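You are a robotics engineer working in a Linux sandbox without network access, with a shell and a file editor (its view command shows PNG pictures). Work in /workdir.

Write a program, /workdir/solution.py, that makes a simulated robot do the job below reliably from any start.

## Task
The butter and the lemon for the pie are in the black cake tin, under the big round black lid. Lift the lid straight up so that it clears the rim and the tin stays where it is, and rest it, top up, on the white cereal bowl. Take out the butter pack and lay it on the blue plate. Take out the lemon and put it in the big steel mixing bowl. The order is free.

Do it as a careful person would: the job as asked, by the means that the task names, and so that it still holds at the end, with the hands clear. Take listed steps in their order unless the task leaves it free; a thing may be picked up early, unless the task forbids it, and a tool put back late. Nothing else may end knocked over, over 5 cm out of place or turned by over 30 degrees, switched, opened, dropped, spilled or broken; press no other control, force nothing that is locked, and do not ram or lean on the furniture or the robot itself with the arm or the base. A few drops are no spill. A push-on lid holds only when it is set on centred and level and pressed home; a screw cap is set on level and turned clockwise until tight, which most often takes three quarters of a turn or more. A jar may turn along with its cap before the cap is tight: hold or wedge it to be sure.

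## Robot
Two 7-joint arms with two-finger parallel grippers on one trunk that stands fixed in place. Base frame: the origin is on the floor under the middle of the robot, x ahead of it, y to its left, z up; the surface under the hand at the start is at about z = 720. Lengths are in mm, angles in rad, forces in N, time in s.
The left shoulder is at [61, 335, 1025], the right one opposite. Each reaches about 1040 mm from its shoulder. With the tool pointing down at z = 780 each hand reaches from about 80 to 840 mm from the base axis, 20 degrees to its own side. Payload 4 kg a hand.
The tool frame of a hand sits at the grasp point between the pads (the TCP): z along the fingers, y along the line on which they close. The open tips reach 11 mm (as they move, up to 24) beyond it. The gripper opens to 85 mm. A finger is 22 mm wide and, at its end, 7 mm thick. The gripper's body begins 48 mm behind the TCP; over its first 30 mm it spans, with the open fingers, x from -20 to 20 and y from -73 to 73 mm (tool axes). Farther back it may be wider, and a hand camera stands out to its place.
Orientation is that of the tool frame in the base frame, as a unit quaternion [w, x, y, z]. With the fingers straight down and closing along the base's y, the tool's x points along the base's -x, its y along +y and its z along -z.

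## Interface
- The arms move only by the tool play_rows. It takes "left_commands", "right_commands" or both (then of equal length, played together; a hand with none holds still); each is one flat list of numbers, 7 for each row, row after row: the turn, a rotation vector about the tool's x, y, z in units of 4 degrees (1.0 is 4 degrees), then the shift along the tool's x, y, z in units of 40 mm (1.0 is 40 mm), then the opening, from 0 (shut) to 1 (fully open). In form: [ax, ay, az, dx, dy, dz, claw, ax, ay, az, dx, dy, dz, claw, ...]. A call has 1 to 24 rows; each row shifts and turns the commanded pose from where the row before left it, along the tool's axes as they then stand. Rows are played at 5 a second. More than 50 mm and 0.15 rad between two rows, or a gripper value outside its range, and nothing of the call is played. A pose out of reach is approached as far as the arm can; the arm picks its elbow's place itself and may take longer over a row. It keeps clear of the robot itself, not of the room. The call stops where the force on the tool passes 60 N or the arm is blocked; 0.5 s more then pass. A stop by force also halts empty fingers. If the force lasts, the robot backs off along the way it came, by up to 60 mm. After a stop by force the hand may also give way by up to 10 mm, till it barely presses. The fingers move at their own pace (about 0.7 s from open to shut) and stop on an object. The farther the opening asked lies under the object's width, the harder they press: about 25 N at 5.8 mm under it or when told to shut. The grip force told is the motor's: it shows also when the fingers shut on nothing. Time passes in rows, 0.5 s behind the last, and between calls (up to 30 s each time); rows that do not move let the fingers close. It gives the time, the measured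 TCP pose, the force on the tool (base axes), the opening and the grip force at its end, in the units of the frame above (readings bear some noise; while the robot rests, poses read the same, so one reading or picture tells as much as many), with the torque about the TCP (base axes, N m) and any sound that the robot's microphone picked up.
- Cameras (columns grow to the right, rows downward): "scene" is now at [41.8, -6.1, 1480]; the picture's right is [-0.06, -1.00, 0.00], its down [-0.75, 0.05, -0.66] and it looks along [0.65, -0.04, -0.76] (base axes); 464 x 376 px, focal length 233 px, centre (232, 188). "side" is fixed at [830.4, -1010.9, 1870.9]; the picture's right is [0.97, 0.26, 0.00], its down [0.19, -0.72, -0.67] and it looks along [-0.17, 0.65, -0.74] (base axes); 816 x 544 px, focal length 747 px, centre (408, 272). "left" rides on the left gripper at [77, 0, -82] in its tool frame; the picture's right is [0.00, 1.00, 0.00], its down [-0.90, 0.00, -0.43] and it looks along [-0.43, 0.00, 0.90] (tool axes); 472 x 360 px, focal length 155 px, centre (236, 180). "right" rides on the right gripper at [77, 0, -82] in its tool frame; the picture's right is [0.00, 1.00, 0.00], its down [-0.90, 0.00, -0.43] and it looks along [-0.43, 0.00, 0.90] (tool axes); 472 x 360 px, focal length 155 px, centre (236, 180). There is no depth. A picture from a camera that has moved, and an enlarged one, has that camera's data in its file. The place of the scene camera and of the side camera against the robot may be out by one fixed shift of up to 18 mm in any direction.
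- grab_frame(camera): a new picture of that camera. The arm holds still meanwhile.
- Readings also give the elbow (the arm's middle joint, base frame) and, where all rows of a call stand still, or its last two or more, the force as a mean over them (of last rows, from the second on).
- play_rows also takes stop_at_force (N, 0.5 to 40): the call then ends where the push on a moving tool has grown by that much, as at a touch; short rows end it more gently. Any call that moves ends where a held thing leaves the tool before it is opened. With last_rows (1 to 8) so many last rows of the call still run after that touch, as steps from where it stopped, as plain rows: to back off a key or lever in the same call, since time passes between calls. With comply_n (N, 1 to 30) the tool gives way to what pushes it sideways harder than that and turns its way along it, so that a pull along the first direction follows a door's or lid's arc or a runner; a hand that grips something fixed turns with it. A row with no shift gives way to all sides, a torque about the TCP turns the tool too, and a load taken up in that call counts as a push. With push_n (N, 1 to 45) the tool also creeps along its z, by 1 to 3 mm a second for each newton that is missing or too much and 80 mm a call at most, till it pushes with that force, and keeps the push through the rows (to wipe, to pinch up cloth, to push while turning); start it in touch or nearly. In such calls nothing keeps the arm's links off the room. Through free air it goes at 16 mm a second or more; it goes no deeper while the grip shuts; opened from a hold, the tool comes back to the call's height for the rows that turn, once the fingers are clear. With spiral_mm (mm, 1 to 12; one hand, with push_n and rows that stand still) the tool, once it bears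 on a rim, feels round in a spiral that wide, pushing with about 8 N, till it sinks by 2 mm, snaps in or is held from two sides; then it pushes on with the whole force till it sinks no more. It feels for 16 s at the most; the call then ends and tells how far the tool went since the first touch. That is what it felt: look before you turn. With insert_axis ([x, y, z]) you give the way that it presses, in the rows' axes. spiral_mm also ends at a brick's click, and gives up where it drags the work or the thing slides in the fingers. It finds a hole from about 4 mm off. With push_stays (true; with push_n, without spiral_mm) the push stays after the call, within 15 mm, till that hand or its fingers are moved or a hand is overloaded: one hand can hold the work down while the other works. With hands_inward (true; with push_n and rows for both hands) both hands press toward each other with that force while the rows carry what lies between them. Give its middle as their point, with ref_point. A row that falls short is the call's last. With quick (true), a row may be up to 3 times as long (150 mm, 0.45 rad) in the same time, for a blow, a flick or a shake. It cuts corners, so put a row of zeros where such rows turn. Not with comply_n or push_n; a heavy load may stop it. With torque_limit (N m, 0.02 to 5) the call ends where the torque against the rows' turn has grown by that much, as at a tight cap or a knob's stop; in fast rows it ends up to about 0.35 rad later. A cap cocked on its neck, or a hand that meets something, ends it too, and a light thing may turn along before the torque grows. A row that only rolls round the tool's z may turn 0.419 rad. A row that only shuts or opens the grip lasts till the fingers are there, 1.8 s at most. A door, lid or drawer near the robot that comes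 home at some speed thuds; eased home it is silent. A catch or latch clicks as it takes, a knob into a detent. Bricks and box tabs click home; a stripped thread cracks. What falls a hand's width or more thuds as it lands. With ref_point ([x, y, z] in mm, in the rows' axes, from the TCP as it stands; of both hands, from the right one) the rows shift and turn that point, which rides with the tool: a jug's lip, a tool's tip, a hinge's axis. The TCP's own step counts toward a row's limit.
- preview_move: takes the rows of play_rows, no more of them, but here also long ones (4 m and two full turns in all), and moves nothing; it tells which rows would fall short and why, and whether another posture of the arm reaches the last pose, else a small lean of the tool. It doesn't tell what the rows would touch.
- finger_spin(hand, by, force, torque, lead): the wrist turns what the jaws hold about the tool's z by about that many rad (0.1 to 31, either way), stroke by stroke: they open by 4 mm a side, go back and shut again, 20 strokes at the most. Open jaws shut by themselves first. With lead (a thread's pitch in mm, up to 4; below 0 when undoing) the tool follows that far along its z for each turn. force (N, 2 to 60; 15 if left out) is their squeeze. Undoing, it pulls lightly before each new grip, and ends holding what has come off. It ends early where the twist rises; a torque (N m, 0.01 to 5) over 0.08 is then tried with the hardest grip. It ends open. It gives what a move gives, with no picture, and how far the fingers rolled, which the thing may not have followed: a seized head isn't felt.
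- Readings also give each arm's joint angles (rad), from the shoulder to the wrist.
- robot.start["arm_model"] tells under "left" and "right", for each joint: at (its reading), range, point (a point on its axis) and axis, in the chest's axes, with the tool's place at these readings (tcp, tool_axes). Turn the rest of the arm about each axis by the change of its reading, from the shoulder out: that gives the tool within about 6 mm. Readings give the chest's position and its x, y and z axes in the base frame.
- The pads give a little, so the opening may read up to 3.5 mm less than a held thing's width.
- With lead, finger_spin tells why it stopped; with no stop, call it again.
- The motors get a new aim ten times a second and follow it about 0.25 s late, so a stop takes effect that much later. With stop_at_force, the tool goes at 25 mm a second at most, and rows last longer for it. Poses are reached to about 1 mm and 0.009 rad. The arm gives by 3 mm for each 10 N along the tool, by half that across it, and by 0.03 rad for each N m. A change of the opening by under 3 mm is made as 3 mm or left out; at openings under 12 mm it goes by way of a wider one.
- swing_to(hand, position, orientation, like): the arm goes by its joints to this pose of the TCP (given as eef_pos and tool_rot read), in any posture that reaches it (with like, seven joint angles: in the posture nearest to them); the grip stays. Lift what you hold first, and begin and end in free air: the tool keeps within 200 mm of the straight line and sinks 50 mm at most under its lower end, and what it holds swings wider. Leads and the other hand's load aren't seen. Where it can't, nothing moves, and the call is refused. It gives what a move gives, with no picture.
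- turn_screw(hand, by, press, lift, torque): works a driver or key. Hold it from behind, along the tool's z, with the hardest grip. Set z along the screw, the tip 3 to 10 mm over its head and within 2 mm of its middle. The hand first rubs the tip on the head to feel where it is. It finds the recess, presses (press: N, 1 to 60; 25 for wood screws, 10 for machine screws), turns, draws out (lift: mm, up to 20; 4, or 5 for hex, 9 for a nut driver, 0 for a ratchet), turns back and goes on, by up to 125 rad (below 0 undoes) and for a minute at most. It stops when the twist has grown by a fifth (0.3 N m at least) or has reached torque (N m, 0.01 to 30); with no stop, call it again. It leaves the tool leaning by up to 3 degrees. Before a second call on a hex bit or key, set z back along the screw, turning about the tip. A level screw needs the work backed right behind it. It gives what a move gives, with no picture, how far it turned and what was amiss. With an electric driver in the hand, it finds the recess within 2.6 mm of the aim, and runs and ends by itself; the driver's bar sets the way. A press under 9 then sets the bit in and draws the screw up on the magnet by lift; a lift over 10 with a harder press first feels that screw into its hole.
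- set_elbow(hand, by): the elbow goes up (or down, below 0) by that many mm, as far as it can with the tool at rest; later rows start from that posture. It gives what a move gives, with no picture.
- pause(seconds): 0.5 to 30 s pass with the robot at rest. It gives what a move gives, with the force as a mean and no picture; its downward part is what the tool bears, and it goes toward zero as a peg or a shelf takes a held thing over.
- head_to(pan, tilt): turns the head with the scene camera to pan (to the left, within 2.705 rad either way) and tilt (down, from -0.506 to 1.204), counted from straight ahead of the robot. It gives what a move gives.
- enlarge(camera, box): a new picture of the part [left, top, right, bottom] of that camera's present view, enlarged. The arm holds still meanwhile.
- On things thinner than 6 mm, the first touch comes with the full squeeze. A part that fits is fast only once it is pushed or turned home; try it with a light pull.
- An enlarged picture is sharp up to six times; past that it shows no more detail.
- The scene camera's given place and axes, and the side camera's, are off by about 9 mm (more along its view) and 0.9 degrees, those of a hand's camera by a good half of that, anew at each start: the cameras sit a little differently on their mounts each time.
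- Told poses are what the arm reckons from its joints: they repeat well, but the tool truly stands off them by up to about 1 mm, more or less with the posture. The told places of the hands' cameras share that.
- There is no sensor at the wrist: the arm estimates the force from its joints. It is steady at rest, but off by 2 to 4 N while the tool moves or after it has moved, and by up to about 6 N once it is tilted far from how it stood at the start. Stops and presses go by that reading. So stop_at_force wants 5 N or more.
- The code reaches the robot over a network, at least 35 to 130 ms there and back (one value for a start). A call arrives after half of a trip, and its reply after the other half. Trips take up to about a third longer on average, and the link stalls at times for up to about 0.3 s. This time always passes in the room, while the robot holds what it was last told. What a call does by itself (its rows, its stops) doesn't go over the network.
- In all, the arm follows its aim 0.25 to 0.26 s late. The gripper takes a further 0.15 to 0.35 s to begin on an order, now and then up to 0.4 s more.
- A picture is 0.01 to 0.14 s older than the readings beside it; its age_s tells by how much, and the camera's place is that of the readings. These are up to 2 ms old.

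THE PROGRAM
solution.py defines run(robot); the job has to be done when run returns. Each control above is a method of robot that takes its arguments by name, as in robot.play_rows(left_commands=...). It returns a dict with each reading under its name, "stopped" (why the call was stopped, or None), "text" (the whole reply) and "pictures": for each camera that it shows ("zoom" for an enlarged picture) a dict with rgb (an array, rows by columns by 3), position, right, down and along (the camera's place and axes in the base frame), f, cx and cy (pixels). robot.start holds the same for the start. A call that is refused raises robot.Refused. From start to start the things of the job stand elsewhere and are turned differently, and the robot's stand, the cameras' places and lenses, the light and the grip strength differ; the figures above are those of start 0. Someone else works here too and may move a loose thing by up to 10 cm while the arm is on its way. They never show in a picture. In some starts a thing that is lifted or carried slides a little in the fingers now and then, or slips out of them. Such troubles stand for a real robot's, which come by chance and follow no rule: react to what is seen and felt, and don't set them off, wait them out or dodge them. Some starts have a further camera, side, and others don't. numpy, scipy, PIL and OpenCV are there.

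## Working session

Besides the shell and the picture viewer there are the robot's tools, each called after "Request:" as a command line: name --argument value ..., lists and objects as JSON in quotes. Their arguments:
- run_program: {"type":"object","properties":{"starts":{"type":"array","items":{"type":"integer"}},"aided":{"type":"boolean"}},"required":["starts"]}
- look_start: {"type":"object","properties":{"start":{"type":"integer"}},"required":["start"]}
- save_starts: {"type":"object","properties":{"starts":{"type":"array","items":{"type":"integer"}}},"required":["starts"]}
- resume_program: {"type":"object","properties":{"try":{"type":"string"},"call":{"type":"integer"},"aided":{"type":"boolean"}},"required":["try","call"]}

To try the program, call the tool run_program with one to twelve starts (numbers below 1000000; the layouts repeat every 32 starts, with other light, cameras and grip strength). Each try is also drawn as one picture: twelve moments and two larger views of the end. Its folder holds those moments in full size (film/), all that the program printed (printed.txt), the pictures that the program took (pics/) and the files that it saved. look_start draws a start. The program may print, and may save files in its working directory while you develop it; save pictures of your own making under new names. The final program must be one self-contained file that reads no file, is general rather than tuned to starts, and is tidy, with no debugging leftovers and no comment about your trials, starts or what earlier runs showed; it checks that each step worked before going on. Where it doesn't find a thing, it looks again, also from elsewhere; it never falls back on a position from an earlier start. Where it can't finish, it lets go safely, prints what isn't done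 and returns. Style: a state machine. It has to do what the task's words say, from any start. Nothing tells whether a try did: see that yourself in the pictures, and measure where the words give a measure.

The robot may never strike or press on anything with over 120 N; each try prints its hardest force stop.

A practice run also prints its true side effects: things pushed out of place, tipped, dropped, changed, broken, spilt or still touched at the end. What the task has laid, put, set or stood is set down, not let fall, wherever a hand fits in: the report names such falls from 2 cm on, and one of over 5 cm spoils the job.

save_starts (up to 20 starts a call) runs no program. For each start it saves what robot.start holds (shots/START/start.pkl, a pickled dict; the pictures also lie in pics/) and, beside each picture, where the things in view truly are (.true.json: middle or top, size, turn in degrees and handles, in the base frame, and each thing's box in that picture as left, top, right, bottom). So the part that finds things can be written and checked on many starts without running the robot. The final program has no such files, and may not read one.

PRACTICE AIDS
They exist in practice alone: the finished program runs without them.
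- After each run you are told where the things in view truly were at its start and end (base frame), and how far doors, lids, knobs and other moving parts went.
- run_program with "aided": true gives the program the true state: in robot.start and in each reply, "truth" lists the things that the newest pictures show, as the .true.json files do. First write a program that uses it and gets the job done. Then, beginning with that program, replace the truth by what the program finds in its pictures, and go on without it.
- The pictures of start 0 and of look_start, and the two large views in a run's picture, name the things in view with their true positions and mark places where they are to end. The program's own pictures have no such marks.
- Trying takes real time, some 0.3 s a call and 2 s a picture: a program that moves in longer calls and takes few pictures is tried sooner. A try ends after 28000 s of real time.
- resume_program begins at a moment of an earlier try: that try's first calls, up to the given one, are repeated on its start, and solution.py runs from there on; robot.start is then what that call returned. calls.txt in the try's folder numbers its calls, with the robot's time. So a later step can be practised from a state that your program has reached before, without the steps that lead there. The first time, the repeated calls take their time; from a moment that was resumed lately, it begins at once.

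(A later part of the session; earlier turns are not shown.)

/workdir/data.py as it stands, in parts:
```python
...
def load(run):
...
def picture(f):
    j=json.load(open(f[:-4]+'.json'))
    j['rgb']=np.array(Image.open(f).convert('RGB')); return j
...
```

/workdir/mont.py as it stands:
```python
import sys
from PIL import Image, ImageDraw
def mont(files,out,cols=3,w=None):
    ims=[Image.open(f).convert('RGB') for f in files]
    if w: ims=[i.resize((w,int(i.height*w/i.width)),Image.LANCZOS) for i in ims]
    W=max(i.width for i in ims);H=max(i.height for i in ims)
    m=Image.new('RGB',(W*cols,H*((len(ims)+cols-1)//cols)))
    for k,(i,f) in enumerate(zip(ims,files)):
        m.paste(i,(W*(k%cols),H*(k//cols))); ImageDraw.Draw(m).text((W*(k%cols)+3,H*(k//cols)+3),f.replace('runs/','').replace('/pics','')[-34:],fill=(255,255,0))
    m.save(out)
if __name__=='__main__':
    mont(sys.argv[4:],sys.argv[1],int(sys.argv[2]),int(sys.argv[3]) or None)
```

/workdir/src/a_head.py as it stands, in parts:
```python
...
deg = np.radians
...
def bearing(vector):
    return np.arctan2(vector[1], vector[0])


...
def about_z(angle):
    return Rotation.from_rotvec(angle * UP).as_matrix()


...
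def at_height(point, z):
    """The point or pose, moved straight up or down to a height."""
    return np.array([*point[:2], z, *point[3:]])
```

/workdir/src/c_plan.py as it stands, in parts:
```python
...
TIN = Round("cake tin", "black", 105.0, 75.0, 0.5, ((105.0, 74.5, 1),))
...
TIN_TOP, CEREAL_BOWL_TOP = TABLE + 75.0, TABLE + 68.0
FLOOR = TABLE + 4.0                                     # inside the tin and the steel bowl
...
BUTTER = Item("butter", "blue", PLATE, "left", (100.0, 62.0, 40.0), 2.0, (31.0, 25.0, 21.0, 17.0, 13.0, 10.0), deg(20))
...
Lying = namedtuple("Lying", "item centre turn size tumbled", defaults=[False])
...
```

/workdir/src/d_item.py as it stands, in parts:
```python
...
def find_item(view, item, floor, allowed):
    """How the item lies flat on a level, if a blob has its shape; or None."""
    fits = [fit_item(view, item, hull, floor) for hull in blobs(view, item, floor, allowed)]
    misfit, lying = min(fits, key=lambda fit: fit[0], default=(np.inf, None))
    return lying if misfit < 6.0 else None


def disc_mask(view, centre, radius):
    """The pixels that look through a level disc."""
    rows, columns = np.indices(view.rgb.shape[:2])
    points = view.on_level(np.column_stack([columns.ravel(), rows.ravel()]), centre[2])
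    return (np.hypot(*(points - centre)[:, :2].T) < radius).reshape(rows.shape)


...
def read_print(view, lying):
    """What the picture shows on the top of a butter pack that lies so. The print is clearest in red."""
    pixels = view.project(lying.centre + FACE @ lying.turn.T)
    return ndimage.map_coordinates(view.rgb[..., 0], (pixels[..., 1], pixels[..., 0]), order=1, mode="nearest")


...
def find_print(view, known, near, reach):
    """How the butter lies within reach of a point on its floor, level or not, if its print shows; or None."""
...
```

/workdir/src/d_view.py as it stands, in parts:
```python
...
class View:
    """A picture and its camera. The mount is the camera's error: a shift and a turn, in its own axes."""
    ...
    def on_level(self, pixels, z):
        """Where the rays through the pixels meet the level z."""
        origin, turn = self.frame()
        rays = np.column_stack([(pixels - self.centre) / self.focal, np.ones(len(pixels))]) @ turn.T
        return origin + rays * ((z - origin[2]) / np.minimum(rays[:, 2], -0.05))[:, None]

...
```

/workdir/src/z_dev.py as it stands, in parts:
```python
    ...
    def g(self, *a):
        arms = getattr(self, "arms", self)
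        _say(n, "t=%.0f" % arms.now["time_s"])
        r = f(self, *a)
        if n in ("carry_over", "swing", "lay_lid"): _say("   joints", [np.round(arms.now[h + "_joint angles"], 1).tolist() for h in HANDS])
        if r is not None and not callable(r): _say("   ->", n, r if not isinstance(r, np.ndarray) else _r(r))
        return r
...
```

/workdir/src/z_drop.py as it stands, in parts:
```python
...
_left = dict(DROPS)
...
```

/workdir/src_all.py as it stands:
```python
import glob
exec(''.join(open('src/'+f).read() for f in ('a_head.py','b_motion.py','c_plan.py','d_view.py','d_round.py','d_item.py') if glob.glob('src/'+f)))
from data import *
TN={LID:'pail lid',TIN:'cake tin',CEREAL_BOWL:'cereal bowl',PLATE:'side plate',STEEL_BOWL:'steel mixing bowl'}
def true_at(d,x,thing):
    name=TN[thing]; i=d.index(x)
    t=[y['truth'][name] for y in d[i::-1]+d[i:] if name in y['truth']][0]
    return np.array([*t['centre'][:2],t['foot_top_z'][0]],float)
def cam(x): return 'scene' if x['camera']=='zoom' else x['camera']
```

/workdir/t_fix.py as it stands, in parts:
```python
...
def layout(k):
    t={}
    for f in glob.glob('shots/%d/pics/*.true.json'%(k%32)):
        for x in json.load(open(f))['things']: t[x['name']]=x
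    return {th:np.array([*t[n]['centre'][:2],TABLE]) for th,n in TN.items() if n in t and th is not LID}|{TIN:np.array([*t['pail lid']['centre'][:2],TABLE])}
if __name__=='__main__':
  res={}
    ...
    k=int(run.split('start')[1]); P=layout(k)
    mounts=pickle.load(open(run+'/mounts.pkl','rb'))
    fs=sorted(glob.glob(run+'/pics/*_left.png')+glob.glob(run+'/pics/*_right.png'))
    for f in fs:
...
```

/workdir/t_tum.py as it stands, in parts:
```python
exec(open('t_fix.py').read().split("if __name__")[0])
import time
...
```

```bash
cd /workdir; show(){ awk '/^INJECTED/{n++} n>=1' runs/$1/dev.txt | grep -v "feasible\|find scene\|item left lemon\|shows_in_goal\|follow True\|^survey\|^let_go" | sed "s/'name': 'butter pack', //; s/'size': \[100.0, 62.0, 40.0\], //" | uniq | cut -c1-230; }; show 056_start141; echo; echo =======; show 056_start132
```

```text
INJECTED drop in row 0 of 12 hand [585.5, 241.7, 920.1]
seek_item t=248
   TRUE  {'centre': [511.0, 171.0, 744.0], 'yaw': 12.0, 'tilt': 0, 'foot_top_z': [724.0, 764.0]}
   find left cake tin ([500.7, 149.7, 720.0], 0.0, 0.66)
   item left butter ([510.2, 170.7, 740.0], 11, [0.0, 0.0, 1.0], 62.0)
   print left 0.89 ([511.7, 173.6, 745.3], 14, [-0.01, -0.01, 1.0], 62.0)
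take_item t=257
   grasp (100.0, 62.0, 40.0) ([509.3, 173.0, 752.6], [373.8, 20.1, 5.2], 76.0, True, [-0.3, -0.0, 7.6])
   TRUE  {'centre': [511.0, 171.0, 744.0], 'yaw': 12.0, 'tilt': 0, 'foot_top_z': [724.0, 764.0]}
   find left cake tin ([500.6, 149.3, 720.0], 0.0, 0.61)
   item left butter ([510.0, 172.2, 744.0], 13, [0.0, 0.0, 1.0], 62.0)
   print left 0.94 ([510.8, 173.2, 745.9], 13, [-0.0, -0.05, 1.0], 62.0)
   grasp (100.0, 62.0, 40.0) ([507.4, 171.6, 751.3], [373.0, 19.5, 4.5], 76.0, True, [-0.0, -0.0, 7.7])
put_item t=273
   TRUE  {'centre': [511.0, 172.0, 912.0], 'yaw': 12.0, 'tilt': 0, 'foot_top_z': [891.0, 932.0]}
   find left plate ([738.7, 395.1, 720.0], 0.0, 0.81)
INJECTED drop in row 2 of 11 hand [666.8, 327.0, 918.8]
seek_item t=287
   find left cake tin ([501.4, 150.7, 720.0], 0.0, 0.7)
   item left butter ([638.5, 279.2, 740.0], 72, [0.0, 0.0, 1.0], 62.0)
   print left 0.38 None
   tumbled 4 720.0 ([638.1, 279.4, 737.0], [[0.28, 0.96, -0.0], [-0.96, 0.28, 0.01], [0.01, -0.0, 1.0]])
take_item t=304
   grasp (100.0, 62.0, 40.0) ([639.5, 283.9, 749.9], [253.5, -6.0, -19.1], 84.0, True, [-0.0, 0.0, 13.7])
put_item t=321
   TRUE  {'centre': [638.0, 280.0, 909.0], 'yaw': -107.0, 'tilt': 180, 'foot_top_z': [889.0, 929.0]}
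   find left plate None
INJECTED drop in row 0 of 12 hand [589.4, 242.7, 919.8]
seek_item t=342
   TRUE  {'centre': [508.0, 157.0, 744.0], 'yaw': 3.0, 'tilt': 180, 'foot_top_z': [724.0, 764.0]}
   find left cake tin ([500.8, 150.1, 720.0], 0.0, 0.67)
   item left butter ([507.1, 155.8, 740.0], 3, [0.0, 0.0, 1.0], 62.0)
   print left 0.5 None
   TRUE  {'centre': [508.0, 157.0, 744.0], 'yaw': 3.0, 'tilt': 180, 'foot_top_z': [724.0, 764.0]}
   tumbled 4 724.0 ([507.4, 157.1, 743.5], [[1.0, 0.06, 0.0], [-0.06, 1.0, -0.0], [-0.0, -0.0, 1.0]])
take_item t=359
   grasp (100.0, 62.0, 40.0) ([504.8, 157.0, 750.7], [363.5, 20.2, 1.3], 84.0, True, [-0.1, 0.0, 7.7])
put_item t=371
   TRUE  {'centre': [507.0, 157.0, 913.0], 'yaw': 3.0, 'tilt': 180, 'foot_top_z': [893.0, 933.0]}
   find left plate ([742.1, 398.5, 720.0], 0.0, 0.92)
INJECTED drop in row 4 of 12 hand [700.6, 358.9, 919.2]
seek_item t=387
   TRUE  {'centre': [695.0, 247.0, 740.0], 'yaw': -173.0, 'tilt': 0, 'foot_top_z': [720.0, 760.0]}
   find left cake tin ([501.8, 150.7, 720.0], 0.0, 0.57)
   item left butter ([694.4, 245.9, 740.0], 11, [0.0, 0.0, 1.0], 62.0)
   print left 0.9 ([696.3, 245.0, 738.6], -171, [0.02, -0.02, 1.0], 62.0)
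take_item t=396
   grasp (100.0, 62.0, 40.0) ([694.7, 244.6, 746.2], [368.4, 8.6, 2.7], 84.0, True, [0.5, 0.0, 7.8])
   TRUE  {'centre': [695.0, 247.0, 740.0], 'yaw': -173.0, 'tilt': 0, 'foot_top_z': [720.0, 760.0]}
   find left cake tin None
   item left butter ([694.7, 246.5, 740.0], 8, [0.0, 0.0, 1.0], 62.0)
   print left 0.4 None
   TRUE  {'centre': [695.0, 247.0, 740.0], 'yaw': -173.0, 'tilt': 0, 'foot_top_z': [720.0, 760.0]}
   find left cake tin ([501.2, 149.7, 720.0], 0.0, 0.77)
   item left butter ([692.3, 243.9, 740.0], 9, [0.0, 0.0, 1.0], 62.0)
   print left 0.36 None
   TRUE  {'centre': [695.0, 247.0, 740.0], 'yaw': -173.0, 'tilt': 0, 'foot_top_z': [720.0, 760.0]}
   tumbled 4 720.0 ([694.7, 247.5, 737.1], [[0.99, 0.13, 0.0], [-0.13, 0.99, 0.0], [0.0, -0.0, 1.0]])
   grasp (100.0, 62.0, 40.0) ([694.7, 247.5, 744.8], [367.6, -0.0, 0.0], 84.0, True, [-0.0, 0.0, 7.7])
put_item t=424
   TRUE  {'centre': [695.0, 247.0, 914.0], 'yaw': -173.0, 'tilt': 0, 'foot_top_z': [894.0, 934.0]}
   find left plate ([745.1, 403.3, 720.0], 0.0, 0.9)
   follow False {} [('left', [737.7, 387.8, 918.6], [-4.8, -13.5, -1.4], [-0.6, -2.3, -1.4], 60.4, 10.7)] stopped in row 6 (left hand): the arm was blocked (forearm on something outside); the commanded pose is now the measured one
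   follow False {'stop_at_force': 6} [('left', [694.1, 247.2, 745.7], [-0.6, -0.3, 3.9], [0.5, -0.6, 0.3], 60.4, 10.7)] stopped in row 12 (left hand): the force on the tool changed by as much as was asked; the commanded pose now l
seek_item t=452
   TRUE  {'centre': [695.0, 247.0, 740.0], 'yaw': -173.0, 'tilt': 0, 'foot_top_z': [720.0, 760.0]}
   find left cake tin ([501.4, 149.9, 720.0], 0.0, 0.7)
   item left butter ([692.2, 244.3, 740.0], 9, [0.0, 0.0, 1.0], 62.0)
   print left 0.38 None
   TRUE  {'centre': [695.0, 247.0, 740.0], 'yaw': -173.0, 'tilt': 0, 'foot_top_z': [720.0, 760.0]}
   tumbled 4 720.0 ([694.5, 247.6, 737.0], [[-0.99, -0.14, 0.0], [0.14, -0.99, 0.0], [-0.0, 0.0, 1.0]])
take_item t=469
   grasp (100.0, 62.0, 40.0) ([689.9, 246.9, 749.9], [367.9, 19.8, 2.7], 84.0, True, [0.0, 0.0, 13.7])
put_item t=481
   TRUE  {'centre': [693.0, 247.0, 909.0], 'yaw': -172.0, 'tilt': 0, 'foot_top_z': [889.0, 929.0]}
   find left plate ([745.0, 403.5, 720.0], 0.0, 0.72)
   TRUE  {'centre': [743.0, 400.0, 911.0], 'yaw': -171.0, 'tilt': 1, 'foot_top_z': [890.0, 931.0]}
   find left plate None
   TRUE  {'centre': [743.0, 401.0, 798.0], 'yaw': -170.0, 'tilt': 0, 'foot_top_z': [778.0, 819.0]}
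   find left plate ([745.6, 402.7, 720.0], 0.0, 0.65)
leave_item t=502
   TRUE  {'centre': [744.0, 402.0, 746.0], 'yaw': -170.0, 'tilt': 0, 'foot_top_z': [726.0, 766.0]}

=======
INJECTED drop in row 3 of 12 hand [674.8, 341.6, 921.3]
seek_item t=240
   TRUE  {'centre': [585.0, 316.0, 751.0], 'yaw': -34.0, 'tilt': 90, 'foot_top_z': [720.0, 782.0]}
   find left cake tin ([500.6, 151.4, 720.0], 0.0, 0.71)
   item left butter ([577.7, 314.0, 740.0], 151, [0.0, 0.0, 1.0], 62.0)
   print left 0.5 None
   TRUE  {'centre': [585.0, 316.0, 751.0], 'yaw': -34.0, 'tilt': 90, 'foot_top_z': [720.0, 782.0]}
   tumbled 4 720.0 ([585.6, 315.6, 749.3], [[0.82, -0.57, -0.0], [0.02, 0.03, 1.0], [-0.57, -0.82, 0.04]])
take_item t=257
   grasp (100.0, 40.0, 62.0) ([579.6, 320.8, 770.9], [325.6, 15.2, -13.2], 62.0, True, [0.0, 0.0, 22.9])
put_item t=270
   TRUE  {'centre': [585.0, 315.0, 899.0], 'yaw': -34.0, 'tilt': 92, 'foot_top_z': [867.0, 931.0]}
   find left plate ([742.9, 411.5, 720.0], 0.0, 0.91)
INJECTED drop in row 2 of 12 hand [644.8, 313.3, 921.2]
seek_item t=287
   TRUE  {'centre': [497.0, 163.0, 774.0], 'yaw': 62.0, 'tilt': 90, 'foot_top_z': [724.0, 824.0]}
   find left cake tin ([501.2, 152.7, 720.0], 0.0, 0.64)
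   item left butter None
   print left 0.29 None
   TRUE  {'centre': [497.0, 163.0, 774.0], 'yaw': 62.0, 'tilt': 90, 'foot_top_z': [724.0, 824.0]}
   find left cake tin ([501.4, 151.8, 720.0], 0.0, 0.88)
   item left butter None
   print left 0.26 None
   TRUE  {'centre': [497.0, 163.0, 774.0], 'yaw': 62.0, 'tilt': 90, 'foot_top_z': [724.0, 824.0]}
   tumbled 4 724.0 ([497.8, 161.9, 775.8], [[-0.01, -0.02, -1.0], [-0.97, -0.23, 0.02], [-0.23, 0.97, -0.01]])
take_item t=308
   grasp (100.0, 62.0, 40.0) ([499.1, 158.6, 807.5], [283.2, -7.6, 28.2], 84.0, True, [12.5, -0.0, 29.4])
put_item t=323
   TRUE  {'centre': [498.0, 163.0, 886.0], 'yaw': -35.0, 'tilt': 90, 'foot_top_z': [836.0, 936.0]}
   find left plate ([743.7, 410.0, 720.0], 0.0, 0.9)
INJECTED drop in row 2 of 11 hand [646.7, 328.9, 919.5]
swing t=347
swing t=348
swing t=349
swing t=350
swing t=352
swing t=353
   joints [[-0.2, -0.0, 0.0, 1.8, -0.0, 1.3, 2.5], [-0.7, 0.0, -0.4, 1.8, 0.0, 1.3, 2.6]]
seek_item t=367
   TRUE  {'centre': [640.0, 312.0, 750.0], 'yaw': 105.0, 'tilt': 22, 'foot_top_z': [720.0, 780.0]}
   find left cake tin ([498.4, 149.4, 720.0], 0.0, 0.66)
   item left butter ([639.3, 309.5, 740.0], 108, [0.0, 0.0, 1.0], 62.0)
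   print left 0.35 None
   TRUE  {'centre': [640.0, 312.0, 750.0], 'yaw': 105.0, 'tilt': 22, 'foot_top_z': [720.0, 780.0]}
   tumbled 4 720.0 ([640.1, 310.6, 746.3], [[0.29, -0.96, 0.0], [0.92, 0.28, 0.28], [-0.27, -0.08, 0.96]])
take_item t=385
   grasp (100.0, 62.0, 40.0) ([635.4, 314.1, 758.7], [283.8, 20.6, -15.0], 84.0, True, [-0.0, 0.0, 13.7])
put_item t=400
   TRUE  {'centre': [639.0, 310.0, 910.0], 'yaw': 107.0, 'tilt': 17, 'foot_top_z': [880.0, 940.0]}
   find left plate None
INJECTED drop in row 0 of 12 hand [588.7, 247.7, 919.8]
seek_item t=418
   TRUE  {'centre': [519.0, 164.0, 744.0], 'yaw': -171.0, 'tilt': 0, 'foot_top_z': [724.0, 764.0]}
   find left cake tin ([501.2, 151.7, 720.0], 0.0, 0.73)
   item left butter ([520.8, 163.1, 740.0], 7, [0.0, 0.0, 1.0], 62.0)
   print left 0.97 ([522.4, 161.3, 744.7], -169, [0.0, -0.01, 1.0], 62.0)
take_item t=427
   grasp (100.0, 62.0, 40.0) ([519.8, 160.7, 752.0], [370.4, 19.4, 4.4], 84.0, True, [0.0, -0.0, 7.7])
   TRUE  {'centre': [519.0, 164.0, 744.0], 'yaw': -171.0, 'tilt': 0, 'foot_top_z': [724.0, 764.0]}
   find left cake tin ([501.4, 151.7, 720.0], 0.0, 0.59)
   item left butter ([520.5, 162.8, 744.0], 9, [0.0, 0.0, 1.0], 62.0)
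   print left 0.97 ([522.3, 160.6, 743.7], -169, [0.0, -0.02, 1.0], 62.0)
   grasp (100.0, 62.0, 40.0) ([517.9, 162.3, 751.3], [369.4, 19.7, 3.3], 84.0, True, [0.0, -0.0, 7.7])
put_item t=441
   TRUE  {'centre': [520.0, 163.0, 912.0], 'yaw': -171.0, 'tilt': 0, 'foot_top_z': [892.0, 932.0]}
   find left plate ([746.1, 410.2, 720.0], 0.0, 0.86)
   TRUE  {'centre': [741.0, 411.0, 910.0], 'yaw': -170.0, 'tilt': 0, 'foot_top_z': [890.0, 931.0]}
   find left plate ([744.8, 410.4, 720.0], 0.0, 0.43)
   TRUE  {'centre': [745.0, 411.0, 796.0], 'yaw': -170.0, 'tilt': 0, 'foot_top_z': [776.0, 817.0]}
   find left plate ([745.5, 410.1, 720.0], 0.0, 0.55)
   follow False {'stop_at_force': 6} [('left', [742.8, 410.1, 754.4], [0.6, 0.2, 4.1], [0.2, 1.2, -1.5], 60.0, 13.5)] stopped in row 12 (left hand): the force on the tool changed by as much as was asked; the commanded pose now lie
leave_item t=463
   TRUE  {'centre': [744.0, 411.0, 746.0], 'yaw': -170.0, 'tilt': 0, 'foot_top_z': [726.0, 766.0]}
   print left 0.97 ([747.0, 407.5, 745.3], -168, [0.0, -0.0, 1.0], 62.0)
   print scene 0.93 ([738.5, 405.0, 751.2], -169, [0.02, 0.01, 1.0], 62.0)
```

```bash
cd /workdir && show(){ awk '/^INJECTED/{n++} n>=1' runs/$1/dev.txt | grep -v "feasible\|find scene\|item left lemon\|shows_in_goal\|follow True\|^survey\|^let_go\|find left" | sed "s/'name': 'butter pack', //; s/'size': \[100.0, 62.0, 40.0\], //" | uniq | cut -c1-200; }; show 056_start79; echo; echo =======; show 056_start74; python3 - <<'EOF'
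import json,glob
for k in (0,13,4):
    for f in glob.glob('shots/%d/pics/*side*.true.json'%k):
        for t in json.load(open(f))['things']:
            if 'paras' in t['name'] or 'umbre' in t['name'] or 'lid' in t['name']: print(k,t)
EOF
```

```text
INJECTED drop in row 2 of 10 hand [697.9, 188.2, 920.3]
seek_item t=243
   TRUE  {'centre': [490.0, 139.0, 772.0], 'yaw': 163.0, 'tilt': 138, 'foot_top_z': [724.0, 821.0]}
   item left butter None
   print left 0.33 None
   TRUE  {'centre': [490.0, 139.0, 772.0], 'yaw': 163.0, 'tilt': 138, 'foot_top_z': [724.0, 821.0]}
   item left butter None
   print left 0.31 None
   TRUE  {'centre': [490.0, 139.0, 772.0], 'yaw': 163.0, 'tilt': 138, 'foot_top_z': [724.0, 821.0]}
   tumbled 4 724.0 ([489.4, 140.9, 775.1], [[0.71, -0.2, -0.67], [0.3, 0.95, 0.03], [0.64, -0.22, 0.74]])
take_item t=266
   grasp (100.0, 62.0, 40.0) ([480.2, 143.2, 793.5], [343.0, -20.8, 8.3], 76.0, True, [15.8, 0.0, 13.5])
put_item t=278
   TRUE  {'centre': [491.0, 141.0, 898.0], 'yaw': 164.0, 'tilt': 135, 'foot_top_z': [847.0, 948.0]}
INJECTED drop in row 2 of 9 hand [707.1, 198.1, 920.7]
seek_item t=295
   TRUE  {'centre': [480.0, 85.0, 744.0], 'yaw': 35.0, 'tilt': 0, 'foot_top_z': [724.0, 764.0]}
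   item left butter None
   print left 0.38 None
   TRUE  {'centre': [480.0, 85.0, 744.0], 'yaw': 35.0, 'tilt': 0, 'foot_top_z': [724.0, 764.0]}
   item left butter ([478.2, 85.1, 744.0], 36, [0.0, 0.0, 1.0], 62.0)
   print left 0.98 ([479.6, 86.6, 744.2], 35, [-0.01, -0.01, 1.0], 62.0)
take_item t=309
   grasp (100.0, 62.0, 40.0) ([480.3, 86.6, 751.3], [215.8, -16.2, -11.7], 84.0, True, [0.0, -0.0, 7.7])
   TRUE  {'centre': [480.0, 85.0, 744.0], 'yaw': 35.0, 'tilt': 0, 'foot_top_z': [724.0, 764.0]}
   item left butter ([479.3, 85.6, 744.0], 34, [0.0, 0.0, 1.0], 62.0)
   print left 0.95 ([479.0, 85.6, 745.8], 34, [0.02, 0.03, 1.0], 62.0)
   grasp (100.0, 62.0, 40.0) ([481.5, 87.1, 751.3], [213.9, -16.6, -11.1], 84.0, True, [0.0, 0.0, 7.7])
put_item t=331
   TRUE  {'centre': [480.0, 86.0, 908.0], 'yaw': 34.0, 'tilt': 1, 'foot_top_z': [887.0, 929.0]}
INJECTED drop in row 1 of 24 hand [505.3, 97.7, 919.9]
swing t=342
   joints [[-0.5, -0.0, -0.2, 1.8, -0.0, 1.3, 2.5], [-0.8, 0.0, -0.5, 1.8, 0.0, 1.3, 2.6]]
seek_item t=347
   TRUE  {'centre': [487.0, 88.0, 744.0], 'yaw': 33.0, 'tilt': 0, 'foot_top_z': [724.0, 764.0]}
   item left butter ([485.0, 89.8, 744.0], 34, [0.0, 0.0, 1.0], 62.0)
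   print left 0.98 ([487.2, 90.3, 744.6], 33, [-0.02, -0.01, 1.0], 62.0)
take_item t=357
   grasp (100.0, 62.0, 40.0) ([482.9, 88.3, 751.3], [394.2, 16.5, 11.3], 84.0, True, [-0.0, -0.0, 7.7])
   TRUE  {'centre': [487.0, 88.0, 744.0], 'yaw': 33.0, 'tilt': 0, 'foot_top_z': [724.0, 764.0]}
   item left butter ([486.2, 88.7, 744.0], 34, [0.0, 0.0, 1.0], 62.0)
   print left 0.98 ([486.7, 90.4, 744.5], 33, [-0.01, -0.01, 1.0], 62.0)
   grasp (100.0, 62.0, 40.0) ([484.0, 87.2, 751.3], [393.6, 16.7, 11.1], 84.0, True, [0.0, 0.0, 7.7])
put_item t=373
   follow False {} [('left', [483.2, 87.7, 879.6], [-0.8, 0.5, -40.4], [-0.9, -0.3, -1.0], 56.4, 0.1)] stopped in row 6 (left hand): the held thing left the tool; the commanded pose is now the measure
seek_item t=387
   TRUE  {'centre': [489.0, 89.0, 744.0], 'yaw': 35.0, 'tilt': 0, 'foot_top_z': [724.0, 764.0]}
   item left butter ([488.2, 89.8, 744.0], 35, [0.0, 0.0, 1.0], 62.0)
   print left 0.99 ([488.4, 90.5, 743.8], 35, [-0.0, 0.0, 1.0], 62.0)
take_item t=396
   grasp (100.0, 62.0, 40.0) ([486.0, 88.3, 751.3], [394.8, 16.4, 11.4], 84.0, True, [0.0, 0.0, 7.7])
   TRUE  {'centre': [489.0, 89.0, 744.0], 'yaw': 35.0, 'tilt': 0, 'foot_top_z': [724.0, 764.0]}
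   item left butter ([487.5, 89.0, 744.0], 36, [0.0, 0.0, 1.0], 62.0)
   print left 0.98 ([488.1, 90.7, 743.4], 35, [-0.0, 0.0, 1.0], 62.0)
   grasp (100.0, 62.0, 40.0) ([485.4, 87.5, 751.3], [396.3, 16.1, 11.8], 84.0, True, [0.0, 0.0, 7.7])
put_item t=412
   TRUE  {'centre': [488.0, 90.0, 912.0], 'yaw': 35.0, 'tilt': 0, 'foot_top_z': [892.0, 932.0]}
INJECTED drop in row 3 of 12 hand [682.2, 178.8, 919.4]
seek_item t=428
   TRUE  {'centre': [481.0, 95.0, 744.0], 'yaw': 158.0, 'tilt': 180, 'foot_top_z': [724.0, 764.0]}
   item left butter None
   print left 0.4 None
   TRUE  {'centre': [481.0, 95.0, 744.0], 'yaw': 158.0, 'tilt': 180, 'foot_top_z': [724.0, 764.0]}
   item left butter ([480.6, 95.8, 744.0], 159, [0.0, 0.0, 1.0], 62.0)
   print left 0.33 None
   TRUE  {'centre': [481.0, 95.0, 744.0], 'yaw': 158.0, 'tilt': 180, 'foot_top_z': [724.0, 764.0]}
   tumbled 4 724.0 ([481.1, 96.1, 746.9], [[-0.93, 0.37, 0.05], [-0.37, -0.93, 0.02], [0.06, -0.0, 1.0]])
take_item t=450
   grasp (100.0, 62.0, 40.0) ([479.0, 97.1, 754.7], [338.6, 6.0, -3.6], 76.0, True, [1.3, 0.0, 8.0])
put_item t=463
   TRUE  {'centre': [483.0, 97.0, 908.0], 'yaw': 159.0, 'tilt': 180, 'foot_top_z': [888.0, 928.0]}
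   TRUE  {'centre': [755.0, 209.0, 907.0], 'yaw': 170.0, 'tilt': 177, 'foot_top_z': [885.0, 930.0]}
   TRUE  {'centre': [756.0, 210.0, 788.0], 'yaw': 170.0, 'tilt': 178, 'foot_top_z': [766.0, 810.0]}
   follow False {'stop_at_force': 6} [('left', [752.8, 209.9, 761.3], [0.4, -0.4, 10.7], [-1.3, -1.8, -2.5], 59.5, 13.1)] stopped in row 10 (left hand): the force on the tool changed by as much as was
leave_item t=483
   TRUE  {'centre': [756.0, 210.0, 746.0], 'yaw': 170.0, 'tilt': 180, 'foot_top_z': [726.0, 766.0]}

=======
INJECTED drop in row 3 of 12 hand [654.5, 304.6, 920.2]
seek_item t=254
   TRUE  {'centre': [565.0, 259.0, 751.0], 'yaw': -30.0, 'tilt': 90, 'foot_top_z': [720.0, 782.0]}
   item left butter ([557.7, 255.0, 740.0], 153, [0.0, 0.0, 1.0], 62.0)
   print left 0.21 None
   TRUE  {'centre': [565.0, 259.0, 751.0], 'yaw': -30.0, 'tilt': 90, 'foot_top_z': [720.0, 782.0]}
   tumbled 4 720.0 ([565.7, 257.4, 749.1], [[0.88, -0.48, -0.0], [0.03, 0.05, 1.0], [-0.48, -0.87, 0.05]])
take_item t=272
   grasp (100.0, 40.0, 62.0) ([559.4, 262.2, 770.6], [331.7, 16.1, -12.2], 62.0, True, [0.0, 0.0, 22.9])
put_item t=284
   TRUE  {'centre': [564.0, 258.0, 899.0], 'yaw': -28.0, 'tilt': 93, 'foot_top_z': [867.0, 931.0]}
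INJECTED drop in row 4 of 12 hand [671.3, 334.3, 918.8]
seek_item t=302
   TRUE  {'centre': [598.0, 228.0, 751.0], 'yaw': 0.0, 'tilt': 90, 'foot_top_z': [720.0, 782.0]}
   item left butter None
   print left 0.43 None
   TRUE  {'centre': [598.0, 228.0, 751.0], 'yaw': 0.0, 'tilt': 90, 'foot_top_z': [720.0, 782.0]}
   tumbled 4 720.0 ([598.8, 226.2, 749.1], [[-1.0, -0.02, 0.0], [-0.0, 0.01, 1.0], [-0.02, 1.0, -0.01]])
take_item t=322
   grasp (100.0, 40.0, 62.0) ([602.8, 226.5, 771.7], [361.2, -10.0, -0.9], 62.0, True, [0.0, 0.0, 22.9])
put_item t=333
   TRUE  {'centre': [598.0, 226.0, 898.0], 'yaw': 1.0, 'tilt': 90, 'foot_top_z': [867.0, 929.0]}
INJECTED drop in row 1 of 12 hand [600.5, 238.8, 920.4]
seek_item t=350
   TRUE  {'centre': [528.0, 137.0, 755.0], 'yaw': -3.0, 'tilt': 90, 'foot_top_z': [724.0, 786.0]}
   item left butter None
   print left 0.42 None
   TRUE  {'centre': [528.0, 137.0, 755.0], 'yaw': -3.0, 'tilt': 90, 'foot_top_z': [724.0, 786.0]}
   tumbled 4 724.0 ([526.8, 136.4, 762.3], [[0.97, -0.06, -0.23], [0.22, -0.01, 0.97], [-0.06, -1.0, -0.0]])
take_item t=368
   grasp (100.0, 40.0, 62.0) ([518.6, 136.9, 786.3], [356.5, 7.0, -0.4], 62.0, True, [5.3, 0.0, 24.9])
put_item t=379
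   TRUE  {'centre': [528.0, 136.0, 888.0], 'yaw': -3.0, 'tilt': 90, 'foot_top_z': [857.0, 919.0]}
INJECTED drop in row 1 of 12 hand [600.4, 238.7, 920.3]
seek_item t=394
   TRUE  {'centre': [538.0, 121.0, 755.0], 'yaw': 4.0, 'tilt': 90, 'foot_top_z': [724.0, 786.0]}
   item left butter None
   print left 0.44 None
   TRUE  {'centre': [538.0, 121.0, 755.0], 'yaw': 4.0, 'tilt': 90, 'foot_top_z': [724.0, 786.0]}
   tumbled 4 724.0 ([538.0, 119.6, 757.0], [[-1.0, -0.05, 0.06], [0.06, 0.01, 1.0], [-0.06, 1.0, -0.01]])
take_item t=414
   grasp (100.0, 40.0, 62.0) ([530.0, 119.4, 779.1], [363.3, 16.6, 0.3], 62.0, True, [1.4, 0.0, 23.5])
put_item t=426
   TRUE  {'centre': [537.0, 120.0, 895.0], 'yaw': 3.0, 'tilt': 90, 'foot_top_z': [864.0, 926.0]}
   TRUE  {'centre': [712.0, 376.0, 896.0], 'yaw': 0.0, 'tilt': 90, 'foot_top_z': [862.0, 930.0]}
   TRUE  {'centre': [709.0, 379.0, 805.0], 'yaw': 1.0, 'tilt': 90, 'foot_top_z': [771.0, 839.0]}
   follow False {'stop_at_force': 6} [('left', [702.4, 379.0, 781.5], [1.5, -0.9, 5.9], [0.2, 1.3, -3.3], 39.1, 12.0)] stopped in row 11 (left hand): the force on the tool changed by as much as was as
leave_item t=446
   TRUE  {'centre': [712.0, 378.0, 757.0], 'yaw': 0.0, 'tilt': 90, 'foot_top_z': [726.0, 788.0]}
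0 {'name': 'pail lid', 'centre': [500.0, 50.0, 811.0], 'size': [242.0, 242.0, 32.0], 'yaw': -90.0, 'tilt': 0, 'foot_top_z': [795.0, 827.0], 'box': [332, 170, 450, 259]}
13 {'name': 'pail lid', 'centre': [500.0, 150.0, 811.0], 'size': [242.0, 242.0, 32.0], 'yaw': -90.0, 'tilt': 0, 'foot_top_z': [795.0, 827.0], 'box': [390, 204, 483, 260]}
4 {'name': 'pail lid', 'centre': [500.0, 150.0, 811.0], 'size': [242.0, 242.0, 32.0], 'yaw': -90.0, 'tilt': 0, 'foot_top_z': [795.0, 827.0], 'box': [396, 158, 508, 233]}
```

```bash
cd /workdir && grep -n "grab_frame" runs/056_start141/calls.txt | awk '$2>385 && $2<470' | head -20; ls runs/056_start141/pics/*.png | tail -32 | xargs -n1 basename | tr '\n' ' '; ls runs/056_start141/film
```

```text
247:247 395.7 s grab_frame
251:251 400.4 s grab_frame
255:255 404.9 s grab_frame
258:258 407.9 s grab_frame
261:261 410.4 s grab_frame
264:264 412.8 s grab_frame
273:273 427.8 s grab_frame
289:289 461.3 s grab_frame
292:292 464.2 s grab_frame
295:295 466.6 s grab_frame
298:298 469.3 s grab_frame
234_left.png 235_zoom.png 245_zoom.png 246_zoom.png 250_left.png 253_left.png 257_left.png 260_left.png 269_left.png 278_zoom.png 279_zoom.png 283_left.png 288_left.png 292_left.png 295_left.png 298_left.png 301_left.png 311_left.png 323_zoom.png 324_zoom.png 328_left.png 331_left.png 334_left.png 338_left.png 347_left.png 350_left.png 351_zoom.png 355_left.png 361_left.png 365_zoom.png 366_zoom.png 367_zoom.png 00_0s.png
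01_17s.png
02_48s.png
03_75s.png
04_106s.png
05_146s.png
06_172s.png
07_217s.png
08_271s.png
09_338s.png
10_421s.png
11_514s.png
```

```bash
cd /workdir && P=runs/056_start141; python3 mont.py v/m.png 3 620 $P/pics/283_left.png $P/pics/288_left.png $P/pics/292_left.png $P/pics/328_left.png $P/pics/000_side.png $P/pics/323_zoom.png 2>&1 || python3 mont.py v/m.png 3 620 $P/pics/283_left.png $P/pics/288_left.png $P/pics/292_left.png $P/pics/328_left.png $P/pics/000_scene.png $P/pics/323_zoom.png
```

```text
(no output)
```

View /workdir/v/m.png

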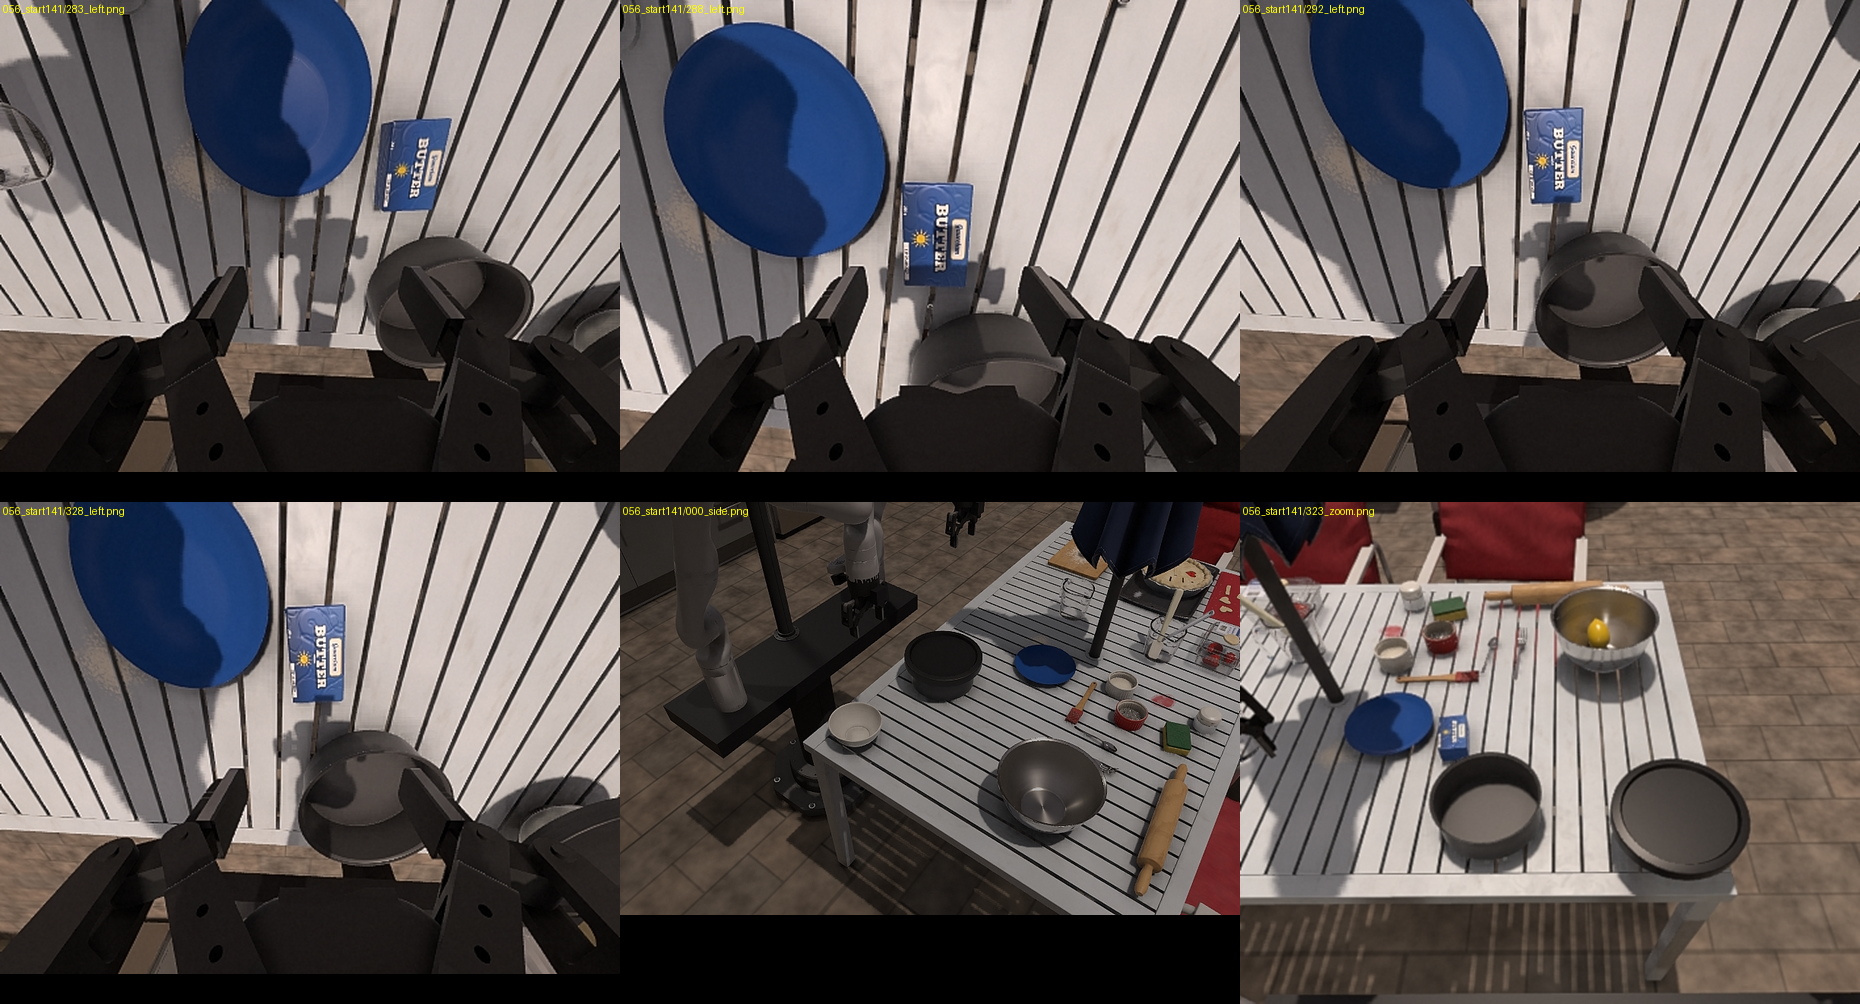

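```bash
cd /workdir && cat > t_pr2.py <<'EOF'
exec(open('t_fix.py').read().split("if __name__")[0])
run='runs/056_start141'; m=pickle.load(open(run+'/mounts.pkl','rb')); P=layout(141)
def V(n,c='left'): return View(c.replace('zoom','scene'),picture(run+'/pics/%03d_%s.png'%(n,c)),m[c.replace('zoom','scene')])
fs=[int(os.path.basename(f)[:3]) for f in sorted(glob.glob(run+'/pics/*_left.png'))]
for n in fs:
    if n>120:
        v=V(n); s=find_item(v,BUTTER,FLOOR,disc_mask(v,at_height(P[TIN],TIN_TOP),105))
        if s: known=read_print(v,s); break
truth=Lying(BUTTER,np.array([695,247,740.]),about_z(deg(-173)),BUTTER.size)
_f=fit_print; G=[]
def fit_print(v,k,g,fl):
    r=_f(v,k,g,fl); G.append((np.round(g.centre[:2]).tolist(),round(np.degrees(bearing(g.turn[:,0]))),round(r[0],2))); return r
for n in (283,288,292,295,298,301,328,331,334,338):
    G.clear(); p=find_print(V(n),known,np.array([696,245,720.]),130)
    print(n,p and np.round(p.centre,1),'from truth',round(_f(V(n),known,truth,720)[0],2),G)
EOF
python3 t_pr2.py
python3 - <<'EOF'
exec(open('/workdir/src_all.py').read())
v=View('side',picture('/workdir/runs/056_start141/pics/000_side.png'),np.zeros(6))
k=816/620
print('pole foot',v.on_level(np.array([[(1094-620)*k,(660-502)*k]]),720))
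EOF
```

```text
283 [696.3 245.  738.6] from truth 0.9 [([696.0, 246.0], -168, np.float64(0.9)), ([642.0, 378.0], 180, np.float64(0.46)), ([645.0, 380.0], 168, np.float64(0.43))]
288 None from truth 0.81 [([651.0, 358.0], 180, np.float64(0.4)), ([646.0, 365.0], -168, np.float64(0.29)), ([652.0, 357.0], 168, np.float64(0.35))]
292 None from truth 0.88 [([734.0, 355.0], -84, np.float64(0.36)), ([733.0, 356.0], -96, np.float64(0.37)), ([738.0, 353.0], -72, np.float64(0.37))]
295 None from truth 0.78 [([641.0, 362.0], 168, np.float64(0.44)), ([642.0, 360.0], 180, np.float64(0.44)), ([636.0, 369.0], -168, np.float64(0.31))]
298 None from truth 0.88 [([730.0, 363.0], -84, np.float64(0.41)), ([731.0, 365.0], -96, np.float64(0.41)), ([732.0, 361.0], -72, np.float64(0.38))]
301 None from truth 0.89 [([633.0, 352.0], 180, np.float64(0.5)), ([615.0, 204.0], 0, np.float64(0.38)), ([714.0, 406.0], -132, np.float64(0.32))]
328 None from truth 0.88 [([734.0, 355.0], -84, np.float64(0.36)), ([733.0, 356.0], -96, np.float64(0.38)), ([738.0, 353.0], -72, np.float64(0.38))]
331 None from truth 0.81 [([645.0, 360.0], 180, np.float64(0.48)), ([641.0, 362.0], 168, np.float64(0.44)), ([636.0, 369.0], -168, np.float64(0.31))]
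334 None from truth 0.87 [([730.0, 363.0], -84, np.float64(0.39)), ([731.0, 365.0], -96, np.float64(0.38)), ([732.0, 361.0], -72, np.float64(0.39))]
338 None from truth 0.9 [([633.0, 352.0], 180, np.float64(0.48)), ([732.0, 348.0], -84, np.float64(0.37)), ([626.0, 357.0], -168, np.float64(0.49))]
pole foot [[850.11341504 538.86192507 720.        ]]
```

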